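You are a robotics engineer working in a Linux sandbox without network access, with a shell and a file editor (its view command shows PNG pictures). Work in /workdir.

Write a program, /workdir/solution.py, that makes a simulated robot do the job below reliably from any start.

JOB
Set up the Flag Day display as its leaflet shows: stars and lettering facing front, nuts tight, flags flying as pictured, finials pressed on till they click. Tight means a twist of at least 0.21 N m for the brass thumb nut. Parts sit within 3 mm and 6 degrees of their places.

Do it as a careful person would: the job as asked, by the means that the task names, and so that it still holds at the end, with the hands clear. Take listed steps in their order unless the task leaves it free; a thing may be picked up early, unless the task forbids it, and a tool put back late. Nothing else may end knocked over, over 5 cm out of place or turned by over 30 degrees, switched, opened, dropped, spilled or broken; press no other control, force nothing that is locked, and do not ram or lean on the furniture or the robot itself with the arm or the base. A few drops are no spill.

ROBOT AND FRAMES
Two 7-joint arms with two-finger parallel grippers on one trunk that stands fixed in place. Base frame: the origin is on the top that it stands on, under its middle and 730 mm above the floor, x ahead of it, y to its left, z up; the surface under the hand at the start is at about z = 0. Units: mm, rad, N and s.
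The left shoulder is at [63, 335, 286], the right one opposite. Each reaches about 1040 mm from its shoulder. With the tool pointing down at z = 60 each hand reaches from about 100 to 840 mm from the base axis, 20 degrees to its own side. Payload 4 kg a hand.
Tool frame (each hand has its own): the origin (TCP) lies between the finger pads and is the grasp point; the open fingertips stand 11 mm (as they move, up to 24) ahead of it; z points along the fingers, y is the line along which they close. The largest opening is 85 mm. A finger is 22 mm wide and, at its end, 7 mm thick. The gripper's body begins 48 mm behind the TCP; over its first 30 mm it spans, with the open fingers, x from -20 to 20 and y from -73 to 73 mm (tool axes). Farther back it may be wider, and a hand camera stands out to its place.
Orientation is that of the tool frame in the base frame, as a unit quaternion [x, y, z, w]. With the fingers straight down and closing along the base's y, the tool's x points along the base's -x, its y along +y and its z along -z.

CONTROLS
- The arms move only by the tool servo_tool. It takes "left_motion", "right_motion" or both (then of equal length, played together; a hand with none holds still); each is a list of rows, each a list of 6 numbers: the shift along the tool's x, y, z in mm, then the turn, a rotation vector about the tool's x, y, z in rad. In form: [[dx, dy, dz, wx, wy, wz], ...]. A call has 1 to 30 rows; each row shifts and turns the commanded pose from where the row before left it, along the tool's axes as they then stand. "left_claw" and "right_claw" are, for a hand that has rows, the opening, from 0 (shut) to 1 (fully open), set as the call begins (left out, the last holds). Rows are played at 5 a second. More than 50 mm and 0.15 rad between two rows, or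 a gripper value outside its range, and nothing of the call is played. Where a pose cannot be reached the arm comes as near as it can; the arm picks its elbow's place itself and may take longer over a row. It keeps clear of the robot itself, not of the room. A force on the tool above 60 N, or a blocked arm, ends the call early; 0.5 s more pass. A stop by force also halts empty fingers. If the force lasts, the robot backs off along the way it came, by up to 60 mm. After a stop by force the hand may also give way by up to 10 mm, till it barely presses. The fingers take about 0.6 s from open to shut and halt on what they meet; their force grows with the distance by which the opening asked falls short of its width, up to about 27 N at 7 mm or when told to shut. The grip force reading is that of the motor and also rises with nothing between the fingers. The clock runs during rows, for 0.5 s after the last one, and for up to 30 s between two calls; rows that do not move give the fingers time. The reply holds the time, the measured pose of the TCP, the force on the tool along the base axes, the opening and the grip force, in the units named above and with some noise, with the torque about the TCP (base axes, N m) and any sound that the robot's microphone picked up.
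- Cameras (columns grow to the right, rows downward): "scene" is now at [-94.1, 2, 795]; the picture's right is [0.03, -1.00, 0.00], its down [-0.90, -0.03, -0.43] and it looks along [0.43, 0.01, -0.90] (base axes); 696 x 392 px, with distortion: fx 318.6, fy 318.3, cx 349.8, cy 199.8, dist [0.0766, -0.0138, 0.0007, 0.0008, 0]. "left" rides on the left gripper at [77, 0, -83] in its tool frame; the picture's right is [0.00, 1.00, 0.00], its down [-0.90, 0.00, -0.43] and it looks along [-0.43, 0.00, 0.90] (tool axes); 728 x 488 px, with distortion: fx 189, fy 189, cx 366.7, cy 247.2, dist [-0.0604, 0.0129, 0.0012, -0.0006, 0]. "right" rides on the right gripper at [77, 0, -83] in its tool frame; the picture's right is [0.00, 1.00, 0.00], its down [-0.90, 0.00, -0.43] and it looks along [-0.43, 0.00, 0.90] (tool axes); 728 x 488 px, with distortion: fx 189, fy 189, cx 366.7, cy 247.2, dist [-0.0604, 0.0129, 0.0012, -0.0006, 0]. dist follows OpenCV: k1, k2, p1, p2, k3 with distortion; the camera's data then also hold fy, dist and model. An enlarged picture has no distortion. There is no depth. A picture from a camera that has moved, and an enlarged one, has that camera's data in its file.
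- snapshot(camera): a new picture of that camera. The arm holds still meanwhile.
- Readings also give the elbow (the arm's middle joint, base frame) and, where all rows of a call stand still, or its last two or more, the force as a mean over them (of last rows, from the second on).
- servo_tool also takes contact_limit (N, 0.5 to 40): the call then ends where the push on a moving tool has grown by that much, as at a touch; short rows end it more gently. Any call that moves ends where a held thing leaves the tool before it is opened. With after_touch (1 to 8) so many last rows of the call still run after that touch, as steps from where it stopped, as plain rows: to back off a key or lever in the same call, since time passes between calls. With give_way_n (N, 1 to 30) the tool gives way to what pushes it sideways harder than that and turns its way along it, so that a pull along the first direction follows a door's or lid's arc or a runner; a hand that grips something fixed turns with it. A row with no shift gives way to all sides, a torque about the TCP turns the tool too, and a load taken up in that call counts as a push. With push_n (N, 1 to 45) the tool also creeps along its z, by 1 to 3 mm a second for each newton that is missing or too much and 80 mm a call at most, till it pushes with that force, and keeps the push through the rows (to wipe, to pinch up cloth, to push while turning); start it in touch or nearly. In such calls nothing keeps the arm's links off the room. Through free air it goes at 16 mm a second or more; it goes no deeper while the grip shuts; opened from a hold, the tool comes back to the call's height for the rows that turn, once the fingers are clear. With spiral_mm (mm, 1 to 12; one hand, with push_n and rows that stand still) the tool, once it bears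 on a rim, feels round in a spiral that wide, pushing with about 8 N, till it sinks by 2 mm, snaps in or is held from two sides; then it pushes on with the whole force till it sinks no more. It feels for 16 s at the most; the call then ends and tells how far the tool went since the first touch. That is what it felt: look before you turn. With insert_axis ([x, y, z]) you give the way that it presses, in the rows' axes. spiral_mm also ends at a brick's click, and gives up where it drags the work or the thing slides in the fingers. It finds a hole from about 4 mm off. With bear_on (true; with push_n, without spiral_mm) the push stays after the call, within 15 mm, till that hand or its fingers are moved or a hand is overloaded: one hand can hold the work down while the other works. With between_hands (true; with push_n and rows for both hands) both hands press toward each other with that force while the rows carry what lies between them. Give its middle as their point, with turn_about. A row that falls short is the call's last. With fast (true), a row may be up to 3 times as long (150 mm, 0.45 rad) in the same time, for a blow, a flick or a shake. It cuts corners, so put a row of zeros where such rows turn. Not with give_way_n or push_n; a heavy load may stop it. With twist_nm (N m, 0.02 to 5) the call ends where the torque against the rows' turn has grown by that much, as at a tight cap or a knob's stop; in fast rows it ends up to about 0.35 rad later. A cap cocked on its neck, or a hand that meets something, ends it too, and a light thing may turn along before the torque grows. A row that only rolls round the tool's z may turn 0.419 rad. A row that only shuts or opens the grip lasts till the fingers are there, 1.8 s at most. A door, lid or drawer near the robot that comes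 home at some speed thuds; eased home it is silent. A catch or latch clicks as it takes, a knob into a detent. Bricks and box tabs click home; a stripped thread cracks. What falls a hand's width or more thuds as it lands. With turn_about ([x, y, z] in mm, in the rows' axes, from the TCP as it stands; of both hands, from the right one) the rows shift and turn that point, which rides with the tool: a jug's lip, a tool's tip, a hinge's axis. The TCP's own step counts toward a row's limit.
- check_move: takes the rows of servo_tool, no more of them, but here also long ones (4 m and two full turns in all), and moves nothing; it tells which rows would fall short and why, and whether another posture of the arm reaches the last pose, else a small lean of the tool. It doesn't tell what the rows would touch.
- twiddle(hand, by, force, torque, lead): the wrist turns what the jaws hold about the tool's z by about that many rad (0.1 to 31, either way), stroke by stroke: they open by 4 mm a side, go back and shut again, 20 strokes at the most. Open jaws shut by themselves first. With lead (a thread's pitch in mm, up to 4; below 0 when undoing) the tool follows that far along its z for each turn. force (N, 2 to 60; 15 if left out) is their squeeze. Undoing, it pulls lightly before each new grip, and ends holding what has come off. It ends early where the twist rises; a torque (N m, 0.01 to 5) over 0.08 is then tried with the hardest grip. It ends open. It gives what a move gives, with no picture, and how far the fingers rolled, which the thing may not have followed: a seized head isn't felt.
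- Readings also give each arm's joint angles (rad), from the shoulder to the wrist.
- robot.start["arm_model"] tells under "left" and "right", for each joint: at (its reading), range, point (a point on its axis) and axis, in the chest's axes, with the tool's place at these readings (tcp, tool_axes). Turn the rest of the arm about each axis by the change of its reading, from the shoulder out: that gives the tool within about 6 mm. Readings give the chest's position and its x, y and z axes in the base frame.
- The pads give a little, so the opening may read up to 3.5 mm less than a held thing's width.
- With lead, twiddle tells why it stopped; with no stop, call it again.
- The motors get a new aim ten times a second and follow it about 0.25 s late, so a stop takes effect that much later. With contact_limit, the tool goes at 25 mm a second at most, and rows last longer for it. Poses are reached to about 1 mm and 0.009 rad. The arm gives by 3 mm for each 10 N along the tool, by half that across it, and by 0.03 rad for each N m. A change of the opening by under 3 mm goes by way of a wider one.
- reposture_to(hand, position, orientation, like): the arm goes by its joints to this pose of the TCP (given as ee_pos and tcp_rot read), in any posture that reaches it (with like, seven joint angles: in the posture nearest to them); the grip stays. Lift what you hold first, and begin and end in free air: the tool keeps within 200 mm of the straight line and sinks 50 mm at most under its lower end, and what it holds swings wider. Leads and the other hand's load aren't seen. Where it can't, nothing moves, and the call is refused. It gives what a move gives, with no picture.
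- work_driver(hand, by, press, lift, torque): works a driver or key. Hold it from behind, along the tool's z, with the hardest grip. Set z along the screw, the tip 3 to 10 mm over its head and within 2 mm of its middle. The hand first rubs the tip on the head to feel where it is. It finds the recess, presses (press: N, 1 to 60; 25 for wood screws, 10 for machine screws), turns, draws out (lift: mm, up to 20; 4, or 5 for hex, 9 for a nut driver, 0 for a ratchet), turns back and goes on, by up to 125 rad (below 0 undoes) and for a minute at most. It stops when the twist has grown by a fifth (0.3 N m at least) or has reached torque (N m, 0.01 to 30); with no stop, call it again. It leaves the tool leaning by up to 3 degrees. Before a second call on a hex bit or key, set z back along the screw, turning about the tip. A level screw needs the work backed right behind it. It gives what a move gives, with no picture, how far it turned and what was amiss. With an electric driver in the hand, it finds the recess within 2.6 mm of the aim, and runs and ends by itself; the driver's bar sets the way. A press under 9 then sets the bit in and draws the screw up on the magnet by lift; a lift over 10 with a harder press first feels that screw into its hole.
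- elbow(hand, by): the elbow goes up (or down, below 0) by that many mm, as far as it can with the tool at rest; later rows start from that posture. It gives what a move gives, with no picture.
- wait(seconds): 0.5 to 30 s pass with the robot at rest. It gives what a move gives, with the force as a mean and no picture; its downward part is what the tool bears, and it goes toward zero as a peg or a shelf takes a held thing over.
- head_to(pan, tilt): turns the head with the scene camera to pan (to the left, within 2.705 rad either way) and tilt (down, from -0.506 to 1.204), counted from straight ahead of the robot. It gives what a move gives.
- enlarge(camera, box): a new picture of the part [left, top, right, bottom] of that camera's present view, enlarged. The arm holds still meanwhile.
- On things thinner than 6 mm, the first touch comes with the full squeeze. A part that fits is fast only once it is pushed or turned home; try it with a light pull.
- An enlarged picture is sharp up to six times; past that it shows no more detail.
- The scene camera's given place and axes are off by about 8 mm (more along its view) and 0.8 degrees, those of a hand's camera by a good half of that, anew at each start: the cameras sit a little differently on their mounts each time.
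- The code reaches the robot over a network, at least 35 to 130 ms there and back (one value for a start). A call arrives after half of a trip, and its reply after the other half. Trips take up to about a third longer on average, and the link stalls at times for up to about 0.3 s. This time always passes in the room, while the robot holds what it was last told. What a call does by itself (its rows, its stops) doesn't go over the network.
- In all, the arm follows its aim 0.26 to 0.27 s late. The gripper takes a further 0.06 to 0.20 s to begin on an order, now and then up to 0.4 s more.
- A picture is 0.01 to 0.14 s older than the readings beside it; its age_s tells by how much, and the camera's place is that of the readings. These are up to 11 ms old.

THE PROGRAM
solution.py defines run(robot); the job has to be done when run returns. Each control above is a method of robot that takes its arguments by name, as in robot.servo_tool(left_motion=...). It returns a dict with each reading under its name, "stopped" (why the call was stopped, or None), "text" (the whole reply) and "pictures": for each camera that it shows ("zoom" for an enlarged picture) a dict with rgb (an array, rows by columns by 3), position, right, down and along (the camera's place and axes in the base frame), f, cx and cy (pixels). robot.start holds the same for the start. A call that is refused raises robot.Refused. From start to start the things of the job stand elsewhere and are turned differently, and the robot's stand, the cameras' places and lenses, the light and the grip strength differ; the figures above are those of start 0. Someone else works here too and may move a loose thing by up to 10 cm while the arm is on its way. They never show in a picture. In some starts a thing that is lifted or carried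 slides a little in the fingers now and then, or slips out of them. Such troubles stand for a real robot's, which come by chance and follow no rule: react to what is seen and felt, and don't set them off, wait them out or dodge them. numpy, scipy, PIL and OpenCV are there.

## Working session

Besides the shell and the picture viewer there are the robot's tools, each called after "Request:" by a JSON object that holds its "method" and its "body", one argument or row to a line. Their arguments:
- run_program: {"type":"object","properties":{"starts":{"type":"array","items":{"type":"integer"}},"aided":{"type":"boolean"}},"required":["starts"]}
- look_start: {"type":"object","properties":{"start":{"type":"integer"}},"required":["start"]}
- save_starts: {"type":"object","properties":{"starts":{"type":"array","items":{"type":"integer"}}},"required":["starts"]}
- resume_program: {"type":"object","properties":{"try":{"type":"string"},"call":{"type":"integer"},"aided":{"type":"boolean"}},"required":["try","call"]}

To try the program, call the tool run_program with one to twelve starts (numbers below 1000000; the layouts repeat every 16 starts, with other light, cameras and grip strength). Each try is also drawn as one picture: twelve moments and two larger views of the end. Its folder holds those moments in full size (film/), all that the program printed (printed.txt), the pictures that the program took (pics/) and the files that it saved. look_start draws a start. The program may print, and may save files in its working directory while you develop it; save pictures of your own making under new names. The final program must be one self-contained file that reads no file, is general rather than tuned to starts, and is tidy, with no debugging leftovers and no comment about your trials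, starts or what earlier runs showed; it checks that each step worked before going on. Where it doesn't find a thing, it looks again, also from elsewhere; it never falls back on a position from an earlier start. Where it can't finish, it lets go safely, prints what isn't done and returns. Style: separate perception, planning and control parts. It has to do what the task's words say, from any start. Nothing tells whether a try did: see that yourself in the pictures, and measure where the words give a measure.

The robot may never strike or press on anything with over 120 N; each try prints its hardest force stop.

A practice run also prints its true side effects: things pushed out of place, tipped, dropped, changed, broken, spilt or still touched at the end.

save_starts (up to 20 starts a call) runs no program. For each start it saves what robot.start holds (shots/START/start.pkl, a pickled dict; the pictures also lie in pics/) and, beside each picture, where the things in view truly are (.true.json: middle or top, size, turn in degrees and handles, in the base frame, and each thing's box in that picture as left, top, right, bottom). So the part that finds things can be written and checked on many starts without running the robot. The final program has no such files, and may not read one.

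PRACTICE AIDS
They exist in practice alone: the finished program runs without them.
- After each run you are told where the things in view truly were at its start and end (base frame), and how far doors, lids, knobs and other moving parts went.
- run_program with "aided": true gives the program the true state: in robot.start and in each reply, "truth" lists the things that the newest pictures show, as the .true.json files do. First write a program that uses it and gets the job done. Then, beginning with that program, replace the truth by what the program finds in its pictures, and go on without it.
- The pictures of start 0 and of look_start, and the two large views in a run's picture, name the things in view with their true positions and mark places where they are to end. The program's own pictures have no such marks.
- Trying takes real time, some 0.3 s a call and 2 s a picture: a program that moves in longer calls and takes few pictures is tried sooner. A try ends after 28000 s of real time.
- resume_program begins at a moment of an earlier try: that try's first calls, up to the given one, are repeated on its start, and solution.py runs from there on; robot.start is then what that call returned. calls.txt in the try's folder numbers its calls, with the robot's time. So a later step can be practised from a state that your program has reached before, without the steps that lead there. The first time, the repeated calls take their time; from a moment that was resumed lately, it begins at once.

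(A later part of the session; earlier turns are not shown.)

View /tmp/a.png

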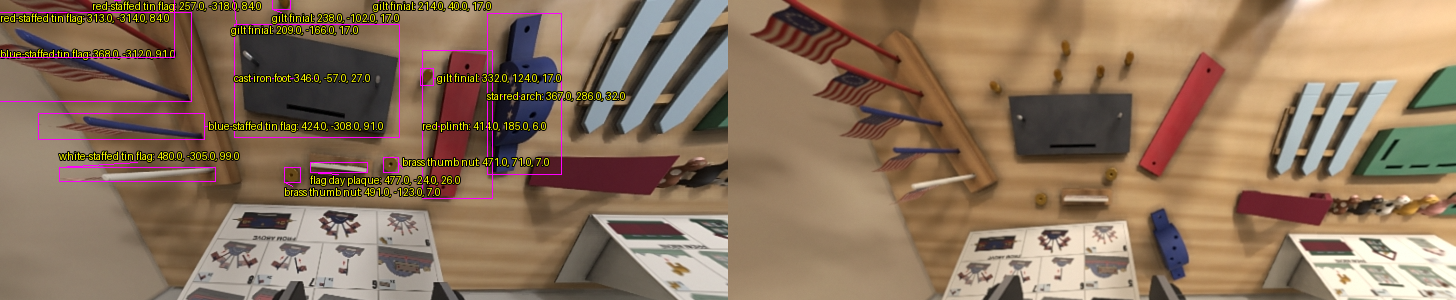

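```bash
mkdir -p /workdir/dev; cd /workdir; cat > dev/lib0.py <<'E'
import numpy as np, pickle
from scipy.spatial.transform import Rotation as Rot
def rz(a): return Rot.from_rotvec([0,0,a]).as_matrix()
def rv(v): return Rot.from_rotvec(v).as_matrix()
DOWN=np.diag([-1.,1,-1])
def down(yaw): return rz(np.radians(yaw))@DOWN
class B:
    def __init__(s,robot):
        s.r=robot; s.last=dict(robot.start); s.pics=[]
    def call(s,name,**k):
        r=getattr(s.r,name)(**k); s.last.update(r); return r
    def pose(s,h):
        return np.array(s.last[h+'_ee_pos']),Rot.from_quat(s.last[h+'_tcp_rot']).as_matrix()
    def rows(s,p0,R0,p1,R1,step=40,turn=0.14):
        w=Rot.from_matrix(R0.T@R1).as_rotvec()
        n=int(max(1,np.ceil(np.linalg.norm(p1-p0)/step),np.ceil(np.linalg.norm(w)/turn)))
        out=[];R=R0
        for i in range(n):
            out.append([float(x) for x in np.r_[R.T@(p1-p0)/n,w/n]]); R=R@rv(w/n)
        return out
    def move(s,h,p,R=None,claw=None,step=40,settle=1,**k):
        p0,R0=s.pose(h); p=np.array(p,float)
        if R is None: R=R0
        rows=s.rows(p0,R0,p,R,step)+[[0]*6]*settle
        while rows:
            a={h+'_motion':rows[:30]}; rows=rows[30:]
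            if claw is not None: a[h+'_claw']=claw
            r=s.call('servo_tool',**a,**k)
        p1,R1=s.pose(h)
        print('move',h,np.round(p,1),'err',np.round(p1-p,1),np.round(np.degrees(Rot.from_matrix(R1@R.T).as_rotvec()),2),'q',s.last[h+'_joint angles'],r['stopped'] or '')
        return r
    def keep(s,r,cam,h):
        p=dict(r['pictures'][cam]); p['tcp']=s.pose(h) if h!='scene' else None; p['truth']=r.get('truth'); s.pics.append(p); return p
    def snap(s,h):
        return s.keep(s.call('snapshot',camera=h),h,h)
    def zoom(s,h,pt,half):
        import cv2
        c=s.snap(h) if not hasattr(s,'_c') or s._k!=(h,tuple(s.pose(h)[0].round(0))) else s._c
        s._c=c; s._k=(h,tuple(s.pose(h)[0].round(0)))
        d=np.array(pt)-c['position']; x=np.array([d@c['right'],d@c['down'],d@c['along']])
        u=cv2.projectPoints(x[None],np.zeros(3),np.zeros(3),np.array([[c['f'],0,c['cx']],[0,c['fy'],c['cy']],[0,0,1]]),c['dist'])[0].ravel()
        hw=half*c['f']/x[2]; hh=hw*488/728
        box=[int(max(0,u[0]-hw)),int(max(0,u[1]-hh)),int(min(728,u[0]+hw)),int(min(488,u[1]+hh))]
        return s.keep(s.call('enlarge',camera=h,box=box),'zoom',h)
    def aim(s,h,pt,dirn,dist,up):
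        """camera looks along dirn at pt from dist; picture's up = up"""
        al=np.array(dirn,float); al/=np.linalg.norm(al)
        dn=-np.array(up,float); dn-=al*(dn@al); dn/=np.linalg.norm(dn)
        C=np.c_[np.cross(dn,al),dn,al]
        Ct=np.c_[[0,1,0],[-.9023,0,-.431],[-.431,0,.9023]]
        R=C@Ct.T; u,_,v=np.linalg.svd(R); R=u@v
        return np.array(pt)-al*dist-R@np.array([77,0,-83.]),R
    def save(s): pickle.dump(s.pics,open('pics.pkl','wb'))
E
cat > solution.py <<'E'
import sys,os; sys.path.insert(0,'/workdir/dev')
from lib0 import *
def run(robot):
    print(os.getcwd())
    b=B(robot)
    print(robot.start['truth'][:1] if isinstance(robot.start['truth'],list) else robot.start['truth'].keys())
    b.move('left',[400,-69,200],down(0),settle=0)
    for i in range(3):
        r=b.call('wait',seconds=0.5); print(r['left_ee_pos'],r['left_tcp_rot'],r['left_force'],r['left_torque'])
    b.move('left',[400,-69,120],down(0))
    b.zoom('left',[348,-69,20],140)
    b.zoom('left',[387,29,40],40)
    b.zoom('left',[482,-39,26],70)
    b.zoom('left',[490,74,7],35)
    b.move('left',[300,-45,90],down(0))
    b.zoom('left',[230,-45,17],60)
    b.move('left',[342,150,130],down(0))
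    b.move('left',[342,150,130],down(80))
    b.zoom('left',[265,150,12],140)
    b.move('left',[235,340,130],down(80))
    b.zoom('left',[235,265,32],140)
    b.zoom('left',[235,265,52],60)
    b.move('left',[235,440,130],down(80))
    b.zoom('left',[235,265,32],140)
    b.move('left',[235,220,130],down(80))
    b.zoom('left',[235,265,32],140)
    b.move('right',[350,-400,240],down(0))
    b.zoom('right',[326,-353,91],160)
    b.save()
E
```

```text
(no output)
```

Request:
{"method": "run_program", "body": {
  "starts": [0],
  "aided": true
}}

```text
start 0: the program ran to its end; ended at 24 s after 30 calls; force stops 0; side effects: none; picture: runs/004_start0/film.png
truly, at the start (base frame, mm): cast iron foot middle [348.0, -69.0, 27.0], turned -102.0 degrees; red plinth middle [265.0, 150.0, 6.0], turned -8.0 degrees; starred arch middle [235.0, 265.0, 32.0], turned 169.0 degrees; red-staffed tin flag middle [223.0, -399.0, 84.0], turned -66.0 degrees; blue-staffed tin flag middle [326.0, -353.0, 91.0], turned -66.0 degrees; white-staffed tin flag middle [428.0, -307.0, 99.0], turned -66.0 degrees; blue-staffed tin flag middle [377.0, -330.0, 91.0], turned -66.0 degrees; red-staffed tin flag middle [274.0, -376.0, 84.0], turned -66.0 degrees; flag day plaque middle [482.0, -39.0, 26.0], turned -79.0 degrees; gilt finial middle [220.0, 73.0, 17.0], turned -150.0 degrees; gilt finial middle [184.0, -49.0, 17.0], turned 157.0 degrees; gilt finial middle [206.0, 6.0, 17.0], turned 161.0 degrees; gilt finial middle [202.0, -91.0, 17.0], turned 179.0 degrees; gilt finial middle [230.0, -45.0, 17.0], turned -150.0 degrees; brass thumb nut middle [490.0, 74.0, 7.0], turned -176.0 degrees; brass thumb nut middle [487.0, -169.0, 7.0], turned -169.0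 degrees
truly, at the end (base frame, mm): cast iron foot middle [348.0, -69.0, 27.0], turned -102.0 degrees; red plinth middle [265.0, 150.0, 6.0], turned -8.0 degrees; starred arch middle [235.0, 265.0, 32.0], turned 169.0 degrees; red-staffed tin flag middle [223.0, -399.0, 84.0], turned -66.0 degrees; blue-staffed tin flag middle [326.0, -353.0, 91.0], turned -66.0 degrees; white-staffed tin flag middle [428.0, -307.0, 99.0], turned -66.0 degrees; blue-staffed tin flag middle [377.0, -330.0, 91.0], turned -66.0 degrees; red-staffed tin flag middle [274.0, -376.0, 84.0], turned -66.0 degrees; flag day plaque middle [482.0, -39.0, 26.0], turned -79.0 degrees; gilt finial middle [220.0, 73.0, 17.0], turned -150.0 degrees; gilt finial middle [184.0, -49.0, 17.0], turned 157.0 degrees; gilt finial middle [206.0, 6.0, 17.0], turned 161.0 degrees; gilt finial middle [202.0, -91.0, 17.0], turned 179.0 degrees; gilt finial middle [230.0, -45.0, 17.0], turned -150.0 degrees; brass thumb nut middle [490.0, 74.0, 7.0], turned -176.0 degrees; brass thumb nut middle [487.0, -169.0, 7.0], turned -169.0 degrees
/workdir/runs/004_start0
[{'name': 'cast iron foot', 'centre': [348.0, -69.0, 27.0], 'size': [250.0, 110.0, 54.0], 'yaw': -102.0, 'tilt': 0, 'foot_top_z': [0.0, 54.0]}]
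move left [400. -69. 200.] err [-0.3  0.8  0.3] [ 0.11 -0.11  0.  ] q [0.747, 0.604, -0.197, 1.382, 0.124, 1.168, 2.182] 
[399.8, -68.1, 200.4] [0.0, 1.0, 0.0, 0.0] [-0.1, 1.2, 0.4] [-0.05, 0.02, 0.01]
[399.8, -68.1, 200.4] [0.0, 1.0, 0.0, 0.0] [-0.4, 0.1, -0.8] [0.04, 0.01, 0.03]
[399.8, -68.2, 200.4] [0.0, 1.0, 0.0, 0.0] [-0.2, -0.4, 0.2] [-0.01, -0.03, 0.02]
move left [400. -69. 120.] err [ 2.  -2.  -0.7] [ 0.    0.   -0.11] q [0.761, 0.705, -0.171, 1.482, 0.134, 0.967, 2.173] 
move left [300. -45.  90.] err [-0.1  2.4 -0.1] [ 0.   -0.11 -0.11] q [0.885, 0.602, -0.164, 1.822, 0.14, 0.728, 2.018] 
move left [342. 150. 130.] err [-5.5 -0.4  1.8] [-0.11  0.   -0.11] q [0.41, 0.33, -0.204, 2.136, 0.103, 0.684, 2.459] 
move left [342. 150. 130.] err [ 3.3 -0.6 -1.7] [0.03 0.32 0.34] q [0.674, 0.34, 0.148, 2.122, -0.084, 0.688, 1.271] 
move left [235. 340. 130.] err [ 1.  -1.   1.1] [ 0.26  0.22 -0.14] q [-1.312, 0.368, -1.534, 2.529, 0.6, 0.696, 1.044] 
move left [235. 440. 130.] err [-2.9 -1.  -0.4] [-0.26 -0.22 -0.14] q [-1.712, 0.567, -1.555, 2.468, 0.798, 0.838, 1.307] 
move left [235. 220. 130.] err [3.7 2.9 1.6] [ 0.06 -0.25  0.18] q [-0.567, 0.361, -1.353, 2.454, 0.583, 0.689, 0.504] 
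move right [ 350. -400.  240.] err [-0.7 -0.2  1. ] [ 0.   -0.11  0.  ] q [0.682, 0.058, 0.988, 2.054, -0.056, 1.054, -2.812]
```

```bash
cd /workdir; cat > dev/mont.py <<'E'
import sys,pickle,cv2,numpy as np
def mont(ims,cols=2,w=None,out='/tmp/a.png'):
    w=w or min(728,1456//cols)
    ims=[cv2.resize(i,(w,int(i.shape[0]*w/i.shape[1])),interpolation=cv2.INTER_AREA) if i.shape[1]!=w else i for i in ims]
    rows=[]
    for k in range(0,len(ims),cols):
        r=ims[k:k+cols]; h=max(i.shape[0] for i in r)
        r=[np.pad(i,((0,h-i.shape[0]),(0,0),(0,0))) for i in r]
        while len(r)<cols: r.append(np.zeros_like(r[0]))
        rows.append(np.hstack(r))
    cv2.imwrite(out,np.vstack(rows)[:,:,::-1])
if __name__=='__main__':
    P=pickle.load(open(sys.argv[1]+'/pics.pkl','rb'))
    Z=[p for p in P if 'dist' not in p]
    mont([Z[int(i)]['rgb'] for i in sys.argv[3:]],int(sys.argv[2]))
E
python3 dev/mont.py runs/004_start0 2 0 1 2 3 4 5; cp /tmp/a.png /tmp/b.png;  python3 dev/mont.py runs/004_start0 2 7 8 9 10
```

```text
(no output)
```

View /tmp/b.png

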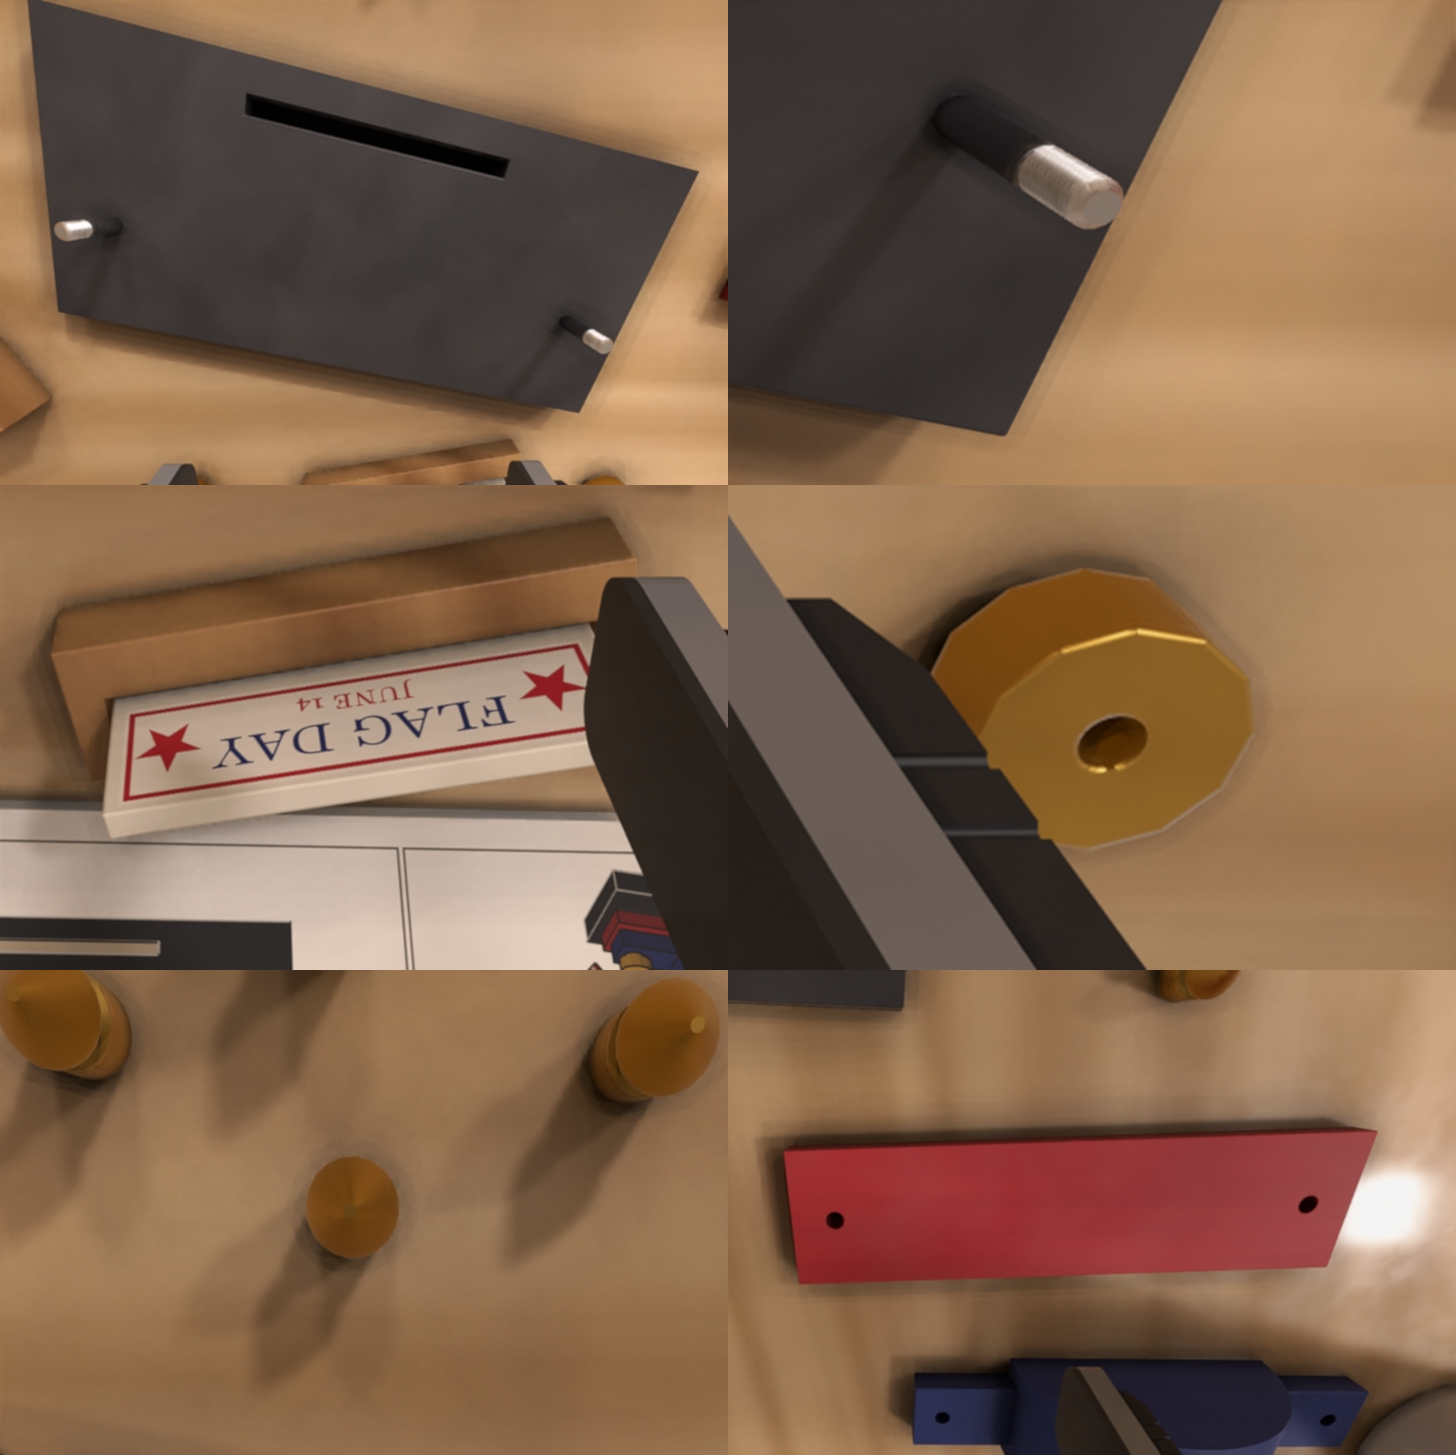

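View /tmp/a.png

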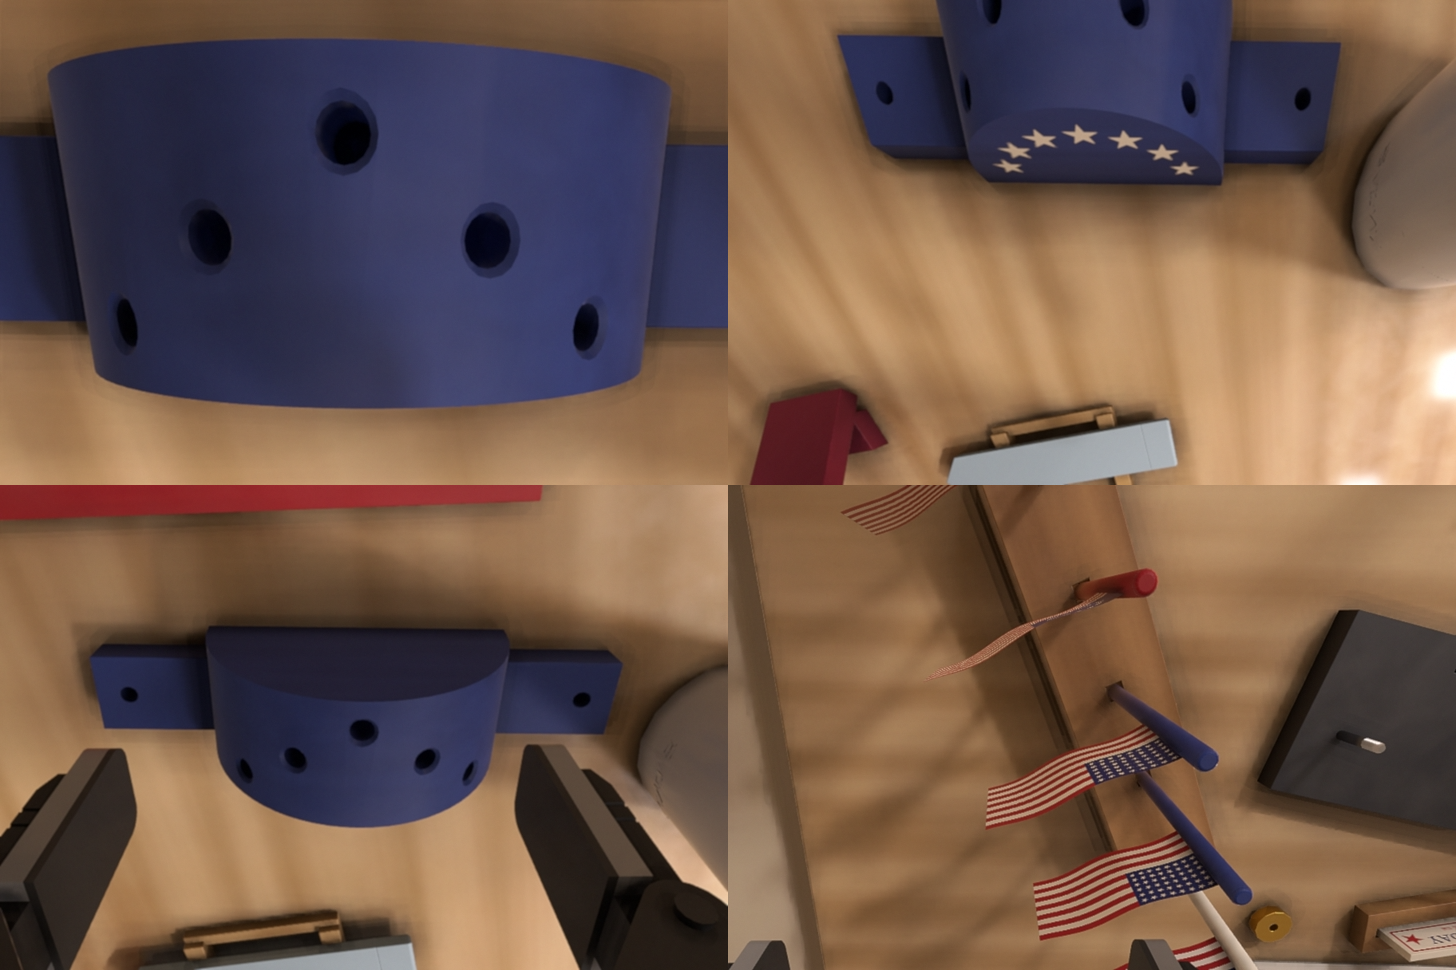

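```bash
cd /workdir; cat > solution.py <<'E'
import sys,os; sys.path.insert(0,'/workdir/dev')
from lib0 import *
def run(robot):
    b=B(robot); h='left'
    b.move(h,[400,-69,200],down(0))
    b.move(h,[342,150,130],down(0))
    def step(d,n=1,**k):
        p0,R0=b.pose(h)
        r=b.call('servo_tool',left_motion=[list(map(float,d))]+[[0]*6]*n,**k); p1,R1=b.pose(h)
        print('step',d,'got',np.round(R0.T@(p1-p0),1),np.round(Rot.from_matrix(R0.T@R1).as_rotvec(),3),r['clock'])
    for d in [[0,0,0],[0,0,0],[1,0,0],[1,0,0],[-1,0,0],[-1,0,0],[-.5,0,0],[0,.5,0],[0,.5,0],[0,.5,0],[0,-2,0],[0,0,5],[0,0,5],[0,0,-1],[20,0,0],[0,0,0],[-20,0,0],[0,0,0]]:
        step(d+[0,0,0])
    step([0,0,0,0,0,.005]);step([0,0,0,0,0,-.005]);step([0,0,0,.005,0,0]);step([0,0,0,-.005,0,0])
    for w in [1,.7,.35,0]:
        b.move(h,[480,200,30],down(0),claw=w,settle=3)
        r=b.call('servo_tool',left_motion=[[0,0,1,0,0,0]]*25,contact_limit=3)
        r=b.call('wait',seconds=.6)
        print(w,r['left_gripper_width'],r['left_ee_pos'],r['left_force'],r['stopped'])
        b.move(h,[480,200,40],down(0))
    b.move(h,[450,100,160],down(0),claw=1)
    for pt,d,dist,up in [((348,-69,16),(0.2,0,-1),220,(-1,0,0)),((348,-69,16),(0.1,-0.4,-1),230,(-1,0,0)),((348,-69,16),(0.1,0.3,-1),240,(-1,-.5,0)),((348,-69,16),(0.0,0.2,-1),260,(0,-1,0)),((348,-69,16),(-0.2,0,-1),220,(1,-.3,0)),((348,-69,16),(-0.3,-.3,-1),220,(1,0,0))]:
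        p,R=b.aim(h,pt,d,dist,up); b.move(h,p,R); b.zoom(h,pt,190)
    b.save()
E
```

```text
(no output)
```

Request:
{"method": "run_program", "body": {
  "starts": [0]
}}

```text
start 0: the program ran to its end; ended at 69 s after 59 calls; force stops 0; side effects: none; picture: runs/005_start0/film.png
truly, at the start (base frame, mm): cast iron foot middle [348.0, -69.0, 27.0], turned -102.0 degrees; red plinth middle [265.0, 150.0, 6.0], turned -8.0 degrees; starred arch middle [235.0, 265.0, 32.0], turned 169.0 degrees; red-staffed tin flag middle [223.0, -399.0, 84.0], turned -66.0 degrees; blue-staffed tin flag middle [326.0, -353.0, 91.0], turned -66.0 degrees; white-staffed tin flag middle [428.0, -307.0, 99.0], turned -66.0 degrees; blue-staffed tin flag middle [377.0, -330.0, 91.0], turned -66.0 degrees; red-staffed tin flag middle [274.0, -376.0, 84.0], turned -66.0 degrees; flag day plaque middle [482.0, -39.0, 26.0], turned -79.0 degrees; gilt finial middle [220.0, 73.0, 17.0], turned -150.0 degrees; gilt finial middle [184.0, -49.0, 17.0], turned 157.0 degrees; gilt finial middle [206.0, 6.0, 17.0], turned 161.0 degrees; gilt finial middle [202.0, -91.0, 17.0], turned 179.0 degrees; gilt finial middle [230.0, -45.0, 17.0], turned -150.0 degrees; brass thumb nut middle [490.0, 74.0, 7.0], turned -176.0 degrees; brass thumb nut middle [487.0, -169.0, 7.0], turned -169.0 degrees
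truly, at the end (base frame, mm): cast iron foot middle [348.0, -69.0, 27.0], turned -102.0 degrees; red plinth middle [265.0, 150.0, 6.0], turned -8.0 degrees; starred arch middle [235.0, 265.0, 32.0], turned 169.0 degrees; red-staffed tin flag middle [223.0, -399.0, 84.0], turned -66.0 degrees; blue-staffed tin flag middle [326.0, -353.0, 91.0], turned -66.0 degrees; white-staffed tin flag middle [428.0, -307.0, 99.0], turned -66.0 degrees; blue-staffed tin flag middle [377.0, -330.0, 91.0], turned -66.0 degrees; red-staffed tin flag middle [274.0, -376.0, 84.0], turned -66.0 degrees; flag day plaque middle [482.0, -39.0, 26.0], turned -79.0 degrees; gilt finial middle [220.0, 73.0, 17.0], turned -150.0 degrees; gilt finial middle [184.0, -49.0, 17.0], turned 157.0 degrees; gilt finial middle [206.0, 6.0, 17.0], turned 161.0 degrees; gilt finial middle [202.0, -91.0, 17.0], turned 179.0 degrees; gilt finial middle [230.0, -45.0, 17.0], turned -150.0 degrees; brass thumb nut middle [490.0, 74.0, 7.0], turned -176.0 degrees; brass thumb nut middle [487.0, -169.0, 7.0], turned -169.0 degrees
p [0, 0, 0, 0, 0, 0] got [-0.1  0.1  0.2] [0.    0.002 0.   ] 20.0
step [-20, 0, 0, 0, 0, 0] got [-19.2   0.7   0. ] [ 0.     0.002 -0.002] 21.0
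step [0, 0, 0, 0, 0, 0] got [ 0.1  0.  -0.2] [ 0.    -0.002  0.   ] 22.0
step [0, 0, 0, 0, 0, 0.005] got [0.  0.  0.1] [0. 0. 0.] 23.0
step [0, 0, 0, 0, 0, -0.005] got [-0.2  0.9  0.4] [0. 0. 0.] 24.1
step [0, 0, 0, 0.005, 0, 0] got [0. 0. 0.] [0. 0. 0.] 25.1
step [0, 0, 0, -0.005, 0, 0] got [0. 0. 0.] [0. 0. 0.] 26.1
move left [480. 200.  30.] err [-2.5  0.8 -0.2] [0. 0. 0.] q [0.209, 0.71, -0.127, 1.883, 0.157, 0.559, 2.702] 
1 85.3 [480.0, 200.7, 10.9] [0.4, 0.7, 0.2] None
move left [480. 200.  40.] err [-1.6 -0.5  0.2] [ 0.   -0.11  0.  ] q [0.201, 0.691, -0.145, 1.874, 0.166, 0.586, 2.691] 
move left [480. 200.  30.] err [ 0.9 -0.4 -0.5] [ 0.   -0.11  0.  ] q [0.202, 0.716, -0.141, 1.871, 0.173, 0.565, 2.688] 
0.7 59.2 [482.0, 200.9, 19.0] [-0.5, 0.0, 0.7] None
move left [480. 200.  40.] err [ 0.2 -0.7  1.7] [-0.11  0.23  0.34] q [0.19, 0.693, -0.157, 1.862, 0.171, 0.602, 2.681] 
move left [480. 200.  30.] err [-0.1  0.5 -1.3] [-0.11  0.23 -0.11] q [0.19, 0.721, -0.154, 1.869, 0.183, 0.569, 2.681] 
0.35 29.1 [480.5, 199.9, 23.7] [-0.7, -1.0, 0.8] None
move left [480. 200.  40.] err [0.7 0.2 1.4] [ 0.34 -0.34 -0.11] q [0.197, 0.691, -0.155, 1.868, 0.192, 0.595, 2.667] 
move left [480. 200.  30.] err [ 0.2 -0.3  0.2] [0.   0.34 0.  ] q [0.187, 0.719, -0.162, 1.866, 0.192, 0.578, 2.672] 
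0 0.0 [478.2, 199.6, 24.0] [-1.0, -0.2, 1.0] None
move left [480. 200.  40.] err [-0.9 -0.3 -1.1] [ 0.   -0.23  0.  ] q [0.185, 0.696, -0.168, 1.874, 0.197, 0.583, 2.663] 
move left [450. 100. 160.] err [-3.2 -1.6 -0.5] [-0.11  0.11  0.  ] q [0.391, 0.504, -0.209, 1.712, 0.122, 0.937, 2.494] 
move left [359.1 -69.  132.4] err [ 2.3 -0.4  1.6] [ 0.1  -0.21 -0.13] q [0.658, 0.756, -0.283, 1.382, 0.007, 1.183, 2.258] 
move left [370.3 -22.8 131.6] err [ 1.4  1.8 -1.9] [-0.21  0.2   0.02] q [0.197, 0.735, -0.522, 1.665, -0.215, 0.915, 2.733] 
move left [365.6 -93.4 148.8] err [ 1.2  0.4 -0.4] [ 0.29 -0.1   0.05] q [0.778, 0.848, -0.138, 1.133, -0.072, 1.431, 1.785] 
move left [348.  -65.7 171.6] err [-1.1 -0.2  0.2] [-0.24  0.15 -0.1 ] q [0.873, 0.447, 0.056, 1.789, -0.295, 0.744, 0.949] 
move left [338.3 -59.1 132.1] err [ 1.9  0.4 -0.6] [-0.08 -0.15  0.28] q [1.468, 0.525, 0.616, 1.93, -0.344, 0.552, -0.4] 
move left [346.5 -35.4 127.9] err [-1.   1.8  0.7] [-0.03 -0.12  0.01] q [1.204, 0.436, 0.45, 2.084, -0.688, 0.412, -0.243]
```

```bash
cd /workdir; head -18 runs/005_start0/printed.txt; python3 dev/mont.py runs/005_start0 3 0 1 2 3 4 5
```

```text
move left [400. -69. 200.] err [-0.1  0.8  0.6] [ 0.    0.   -0.11] q [0.745, 0.606, -0.199, 1.381, 0.124, 1.168, 2.183] 
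move left [342. 150. 130.] err [-1.8 -2.6 -3.2] [-0.11  0.   -0.11] q [0.414, 0.349, -0.202, 2.129, 0.11, 0.672, 2.454] 
step [0, 0, 0, 0, 0, 0] got [-0.  -0.1  0. ] [-0.002  0.    -0.   ] 4.8
step [0, 0, 0, 0, 0, 0] got [0. 0. 0.] [0. 0. 0.] 5.8
step [1, 0, 0, 0, 0, 0] got [ 0.8  1.  -1. ] [ 0.     0.    -0.002] 6.9
step [1, 0, 0, 0, 0, 0] got [0.  0.  0.1] [0. 0. 0.] 7.9
step [-1, 0, 0, 0, 0, 0] got [-0.7 -0.1  0.2] [0. 0. 0.] 8.9
step [-1, 0, 0, 0, 0, 0] got [-2.2  0.1  0.1] [0. 0. 0.] 9.9
step [-0.5, 0, 0, 0, 0, 0] got [-0.9  1.  -1.3] [0. 0. 0.] 10.9
step [0, 0.5, 0, 0, 0, 0] got [0.1 0.  0. ] [0.    0.    0.002] 11.9
step [0, 0.5, 0, 0, 0, 0] got [ 1.1  1.1 -0.9] [ 0.     0.    -0.002] 12.9
step [0, 0.5, 0, 0, 0, 0] got [-1.1 -0.1  0. ] [0. 0. 0.] 13.9
step [0, -2, 0, 0, 0, 0] got [-0.1 -1.7  0.2] [0.    0.    0.002] 15.0
step [0, 0, 5, 0, 0, 0] got [1.1 0.4 4.3] [0. 0. 0.] 16.0
step [0, 0, 5, 0, 0, 0] got [-0.1 -0.7  5.9] [ 0.     0.    -0.002] 17.0
step [0, 0, -1, 0, 0, 0] got [ 0.  -1.1 -1.2] [0.    0.    0.002] 18.0
step [20, 0, 0, 0, 0, 0] got [19.5  0.3 -0.1] [-0.    -0.002 -0.   ] 19.0
step [0, 0, 0, 0, 0, 0] got [-0.1  0.1  0.2] [0.    0.002 0.   ] 20.0
```

View /tmp/a.png

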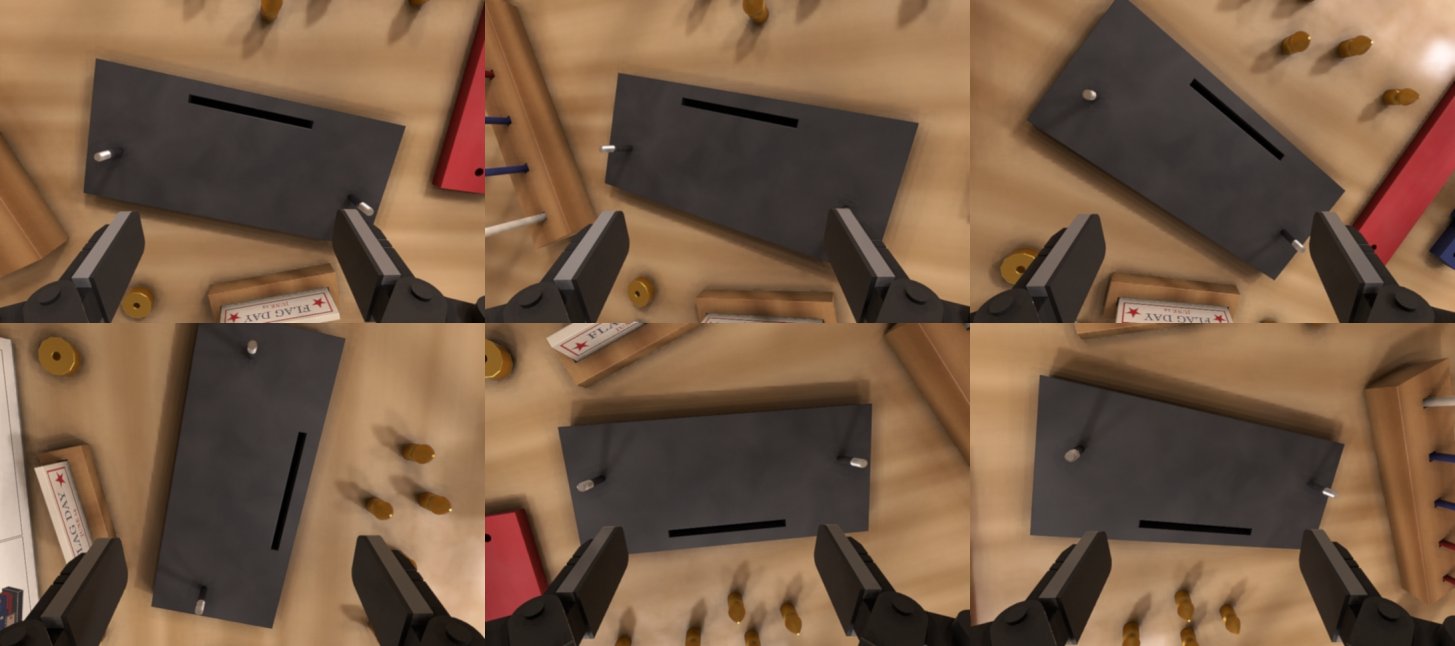

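```bash
cd /workdir; df -h . | tail -1; cat > dev/fit0.py <<'E'
import numpy as np, cv2, pickle
from scipy.spatial.transform import Rotation as Rot
from scipy.optimize import least_squares
def rv(v): return Rot.from_rotvec(v).as_matrix()
class V:
    def __init__(s,p):
        s.img=cv2.GaussianBlur(p['rgb'].astype(np.float32),(0,0),0.8); s.rgb=p['rgb']
        C=np.c_[p['right'],p['down'],p['along']]; u,_,v=np.linalg.svd(C); s.R0=u@v; s.p0=np.array(p['position'],float)
        s.f,s.c=p['f'],np.array([p['cx'],p['cy']]); s.tcp=p['tcp']
    def pose(s,m): return s.R0@rv(m[3:6]), s.p0+s.R0@m[:3]
    def proj(s,P,m):
        R,p=s.pose(m); X=(P-p)@R; return X[:,:2]/X[:,2:]*s.f*(1+(m[6] if len(m)>6 else 0))+s.c
    def ray(s,uv,m):
        R,p=s.pose(m); return p,R@np.r_[(np.array(uv)-s.c)/s.f,1]
    def at(s,uv,z,m):
        p,d=s.ray(uv,m); return p+d*(z-p[2])/d[2]
    def search(s,uv,n,r,pol=None):
        o=np.arange(-r-1,r+1.01,.5); t=np.c_[-n[:,1],n[:,0]]; pr=0
        for k in(-1.5,0,1.5):
            g=(uv[:,None]+o[None,:,None]*n[:,None]+k*t[:,None]).astype(np.float32)
            pr=pr+cv2.remap(s.img,g[...,0],g[...,1],cv2.INTER_LINEAR,borderMode=cv2.BORDER_REPLICATE)/3
        d=pr[:,2:]-pr[:,:-2]
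        d=np.linalg.norm(d,axis=2) if pol is None else np.maximum(d.sum(2)*pol/1.7,0)
        i=np.clip(d.argmax(1),2,d.shape[1]-3); k=np.arange(len(i)); a,b,c=d[k,i-2],d[k,i],d[k,i+2]
        off=o[1:-1][i]+np.clip(.5*(a-c)/np.minimum(a-2*b+c,-1e-6),-1,1)
        H,W=s.img.shape[:2]
        return off,(b>1.5)&(uv[:,0]>3)&(uv[:,1]>3)&(uv[:,0]<W-4)&(uv[:,1]<H-4)
def seg(a,b,n=20):
    a,b=np.array(a,float),np.array(b,float); t=np.linspace(.06,.94,n)[:,None]
    return a+(b-a)*t,np.tile((b-a)/np.linalg.norm(b-a),(n,1))
def rect(x0,x1,y0,y1,z,n=20):
    c=[(x0,y0,z),(x1,y0,z),(x1,y1,z),(x0,y1,z)]
    return cat([seg(c[i],c[(i+1)%4],n) for i in range(4)])
def circ(c,r,ax=(0,0,1),n=20,a0=0,a1=2*np.pi):
    ax=np.array(ax,float); ax/=np.linalg.norm(ax); u=np.cross([0,1,0],ax); u/=np.linalg.norm(u); v=np.cross(ax,u)
    a=np.linspace(a0,a1,n,endpoint=False)[:,None]
    return np.array(c)+r*(u*np.cos(a)+v*np.sin(a)),-u*np.sin(a)+v*np.cos(a)
def cat(L): return np.vstack([l[0] for l in L]),np.vstack([l[1] for l in L])
def fit(views,model,x0,radii,mount=None,prior=None,pol=None):
    x=np.array(x0,float); M=(lambda x:x[:7]) if mount is None else (lambda x:mount)
    for r in radii:
        obs=[]
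        for k,v in enumerate(views):
            P,T=model(x,v.pose(M(x))[1],k); uv=v.proj(P,M(x)); t=v.proj(P+T*.1,M(x))-uv; t/=np.linalg.norm(t,axis=1)[:,None]+1e-12; n=np.c_[t[:,1],-t[:,0]]
            off,ok=v.search(uv,n,r,pol); obs.append((uv+off[:,None]*n,n,ok))
        def res(x): 
            return np.concatenate([((v.proj(model(x,v.pose(M(x))[1],k)[0],M(x))-o[0])*o[1]).sum(1)[o[2]] for k,(v,o) in enumerate(zip(views,obs))]+([prior(x)] if prior else []))
        s=least_squares(res,x,loss='cauchy',f_scale=max(.4,r/8),x_scale='jac',max_nfev=20); x=s.x
    print('median res',np.median(abs(s.fun)),'inl',np.mean(abs(s.fun)<1))
    ims=[]
    for k,v in enumerate(views):
        im=v.rgb.copy()
        for u in v.proj(model(x,v.pose(M(x))[1],k)[0],M(x)): cv2.circle(im,(int(u[0]*16),int(u[1]*16)),16,(0,255,0),-1,cv2.LINE_AA,4)
        ims.append(im)
    return x,ims
def place(e,x,y,yaw,z=0):
    R=rv([0,0,yaw]); return e[0]@R.T+[x,y,z],e[1]@R.T
def load(d): return [V(p) for p in pickle.load(open(d+'/pics.pkl','rb')) if 'dist' not in p]
E
cat > dev/t1.py <<'E'
from fit0 import *; from mont import mont
np.set_printoptions(precision=4,suppress=True,linewidth=200)
vs=load('../runs/005_start0')
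def m1(x,c,k): return place(rect(-125,125,-55,55,x[10]),x[7],x[8],x[9])
x0=[0]*7+[348,-69,np.radians(-102),16]
x,ims=fit(vs,m1,x0,[30,15,8,4,3],prior=lambda x:np.array([x[6]*1e4]),pol=1); print(x,np.degrees(x[9]))
m=x[:7]; R=rv([0,0,x[9]])
def loc(P): return R.T@(P-[x[7],x[8],0])
for uv in [(286,141),(470,182),(467,192),(283,153)]: print(loc(vs[0].at(uv,x[10],m)))
def m2(x,c,k): return place(cat([rect(-x[11],x[11],-x[12],x[12],x[10]),rect(-x[13],x[13],x[14]-x[15],x[14]+x[15],x[10],10)]),x[7],x[8],x[9])
x,ims=fit(vs,m2,np.r_[x,125,55,51,-36,3.6],[6,4,3,3],prior=lambda x:np.array([x[6]*10]),pol=1); print(x,np.degrees(x[9]))
for k in range(6):
    y,_=fit(vs[k:k+1],lambda y,c,k:m2(np.r_[x[:7],y,x[10:]],c,k),x[7:10],[3,3],mount=x[:7],pol=1); print(y-x[7:10])
np.save('cal0.npy',x)
mont(ims,3)
E
cd dev; python3 t1.py
```

```text
/dev/vda        252G  1.5G   80G   2% /
median res 0.14746271040744935 inl 0.891156462585034
[  0.7804   1.4656  -3.6531  -0.0046   0.0082  -0.0236  -0.     348.6636 -70.6506  -1.7568  13.9778] -100.65668321807011
[ 49.1823 -46.3644  13.9778]
[-53.9211 -45.8506  13.9778]
[-53.7142 -40.2057  13.9778]
[ 49.7218 -39.8096  13.9778]
median res 0.16221425682440216 inl 0.8942307692307693
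[   1.7063    1.3762    0.6063   -0.0058    0.0054   -0.026    -0.0218  347.1671  -69.4309   -1.7549   15.2913  125.5784   56.5829 1628.4366  820.4644  858.1515] -100.5503205871361
median res 0.10174528091024886 inl 0.8181818181818182
[0.0538 0.5067 0.0013]
median res 0.13732860985788584 inl 1.0
[ 0.1833  0.5304 -0.0006]
median res 0.07503391517586457 inl 0.8571428571428571
[ 0.0189  0.0457 -0.0013]
median res 0.0713364763738789 inl 0.9642857142857143
[ 0.0116 -0.1098 -0.0003]
median res 0.06167734820648242 inl 0.8461538461538461
[0.1748 1.2911 0.0007]
median res 0.08132687441797205 inl 1.0
[ 0.4181  2.1839 -0.0003]
```

```bash
cd /workdir/dev; cat > t1.py <<'E'
from fit0 import *; from mont import mont
np.set_printoptions(precision=4,suppress=True,linewidth=200)
vs=load('../runs/005_start0')
def m1(x,c,k): return place(rect(-125,125,-55,55,x[10]),x[7],x[8],x[9])
x0=[0]*7+[348,-69,np.radians(-102),16]
x,ims=fit(vs,m1,x0,[30,15,8,4,3],prior=lambda x:np.array([x[6]*1e4])); print(x,np.degrees(x[9]))
for k in range(6):
    y,_=fit(vs[k:k+1],lambda y,c,k:m1(np.r_[x[:7],y,x[10:]],c,k),x[7:10],[6,3,3],mount=x[:7]); print(y-x[7:10])
mont(ims,3)
E
python3 t1.py
```

```text
median res 0.19440348050048473 inl 0.9008810572687225
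[  2.4973   2.1582   1.1143  -0.0025   0.0016  -0.0001  -0.     347.6433 -68.3985  -1.78    15.7568] -101.98708383761225
median res 0.18063907138958396 inl 0.9473684210526315
[-0.1306 -0.0079 -0.0001]
median res 0.17486452692092266 inl 0.948051948051948
[ 0.3698 -0.0657 -0.0007]
median res 0.1729900806051735 inl 0.7532467532467533
[-0.0478  0.0933  0.0002]
median res 0.09633313913236805 inl 0.9117647058823529
[ 0.1063 -0.0244 -0.0001]
median res 0.08675193795952948 inl 0.974025974025974
[-0.0265 -0.0121  0.0003]
median res 0.18407459678413074 inl 0.961038961038961
[-0.0364 -0.0098 -0.0002]
```

View /tmp/a.png

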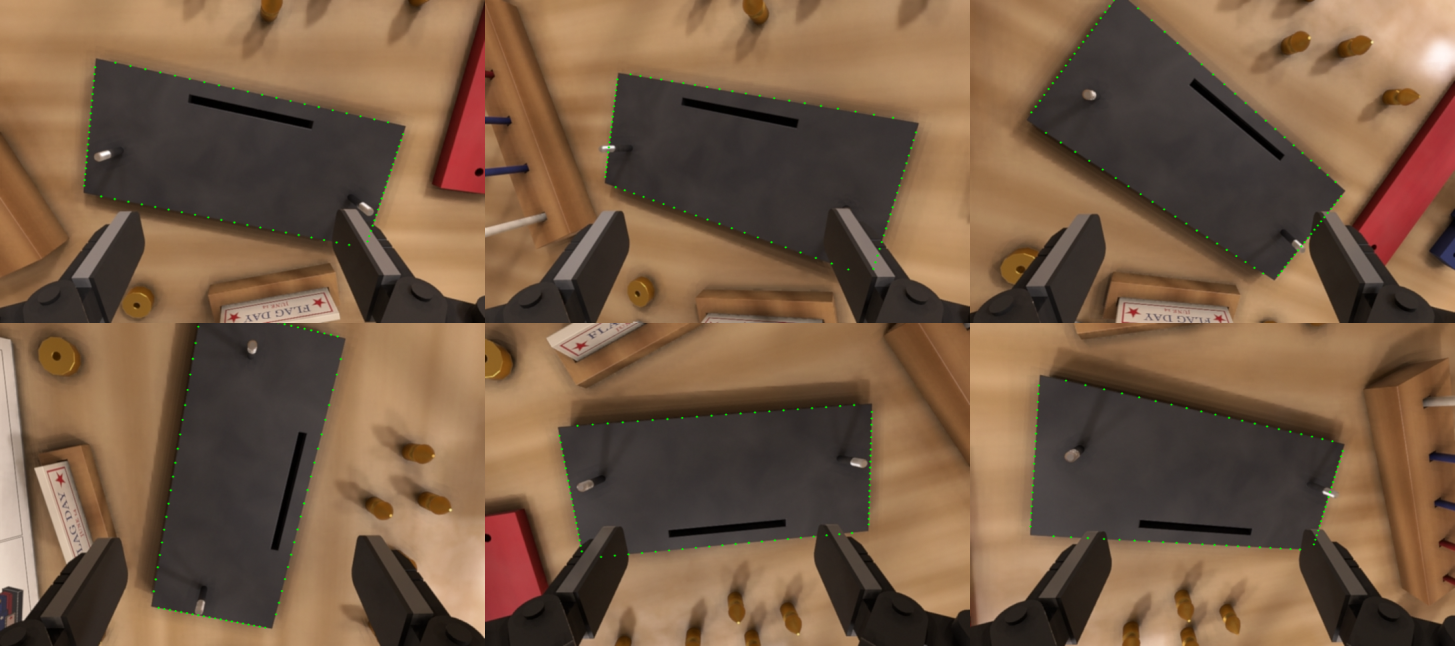

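```bash
cd /workdir; cat > solution.py <<'E'
import sys,os; sys.path.insert(0,'/workdir/dev')
from lib0 import *
def run(robot):
    b=B(robot); h='left'
    def look(pt,d,dist,up,half):
        p,R=b.aim(h,pt,d,dist,up); b.move(h,p,R); b.zoom(h,pt,half)
    b.move(h,[400,-69,200],down(0))
    for i in range(24):
        r=b.call('servo_tool',left_motion=[[0,.25 if i<16 else -.25,0,0,0,0]]); print(r['left_ee_pos'],r['left_joint angles'])
    b.move(h,[400,73,150],down(0)); b.move(h,[400,73,100],down(170))
    b.move(h,[220,73,100],down(170));b.move(h,[190,73,40],down(170)); b.zoom(h,(220,73,17),30)
    b.move(h,[300,73,150]);b.move(h,[370,73,150],down(90));b.move(h,[370,73,150],down(0))
    b.move(h,[300,-45,60],rv([0,.3,0])@down(0)); b.move(h,[310,-45,75],rv([0,.3,0])@down(0));b.zoom(h,(206,6,17),30)
    b.move(h,[400,0,150],down(0))
    b.move(h,[490,0,100],down(0)); b.zoom(h,(482,-39,26),70); b.zoom(h,(490,74,7),25)
    b.move(h,[450,250,330],down(0))
    h='right'
    b.move(h,[400,-330,280],down(0));b.move(h,[400,-150,280],down(0))
    for pt,d,dist,up in [((348,-69,16),(0.2,0,-1),220,(-1,0,0)),((348,-69,16),(0.1,0.4,-1),230,(-1,0,0)),((348,-69,16),(0.0,-0.2,-1),260,(0,1,0)),((348,-69,16),(-0.2,0,-1),220,(1,.3,0))]:
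        look(pt,d,dist,up,190)
    b.move(h,[380,-100,260])
    b.move(h,[380,-200,240],down(-120)); b.zoom(h,(326,-353,100),200)
    b.move(h,[300,-330,230],down(-156)); b.zoom(h,(240,-370,120),90)
    b.move(h,[200,-330,230],down(-156)); b.zoom(h,(210,-370,100),100)
    b.move(h,[340,-310,230],down(-156)); b.zoom(h,(420,-300,120),100)
    b.move(h,[400,-280,225],down(-66)); b.zoom(h,(410,-290,130),100)
    b.save()
E
```

```text
(no output)
```

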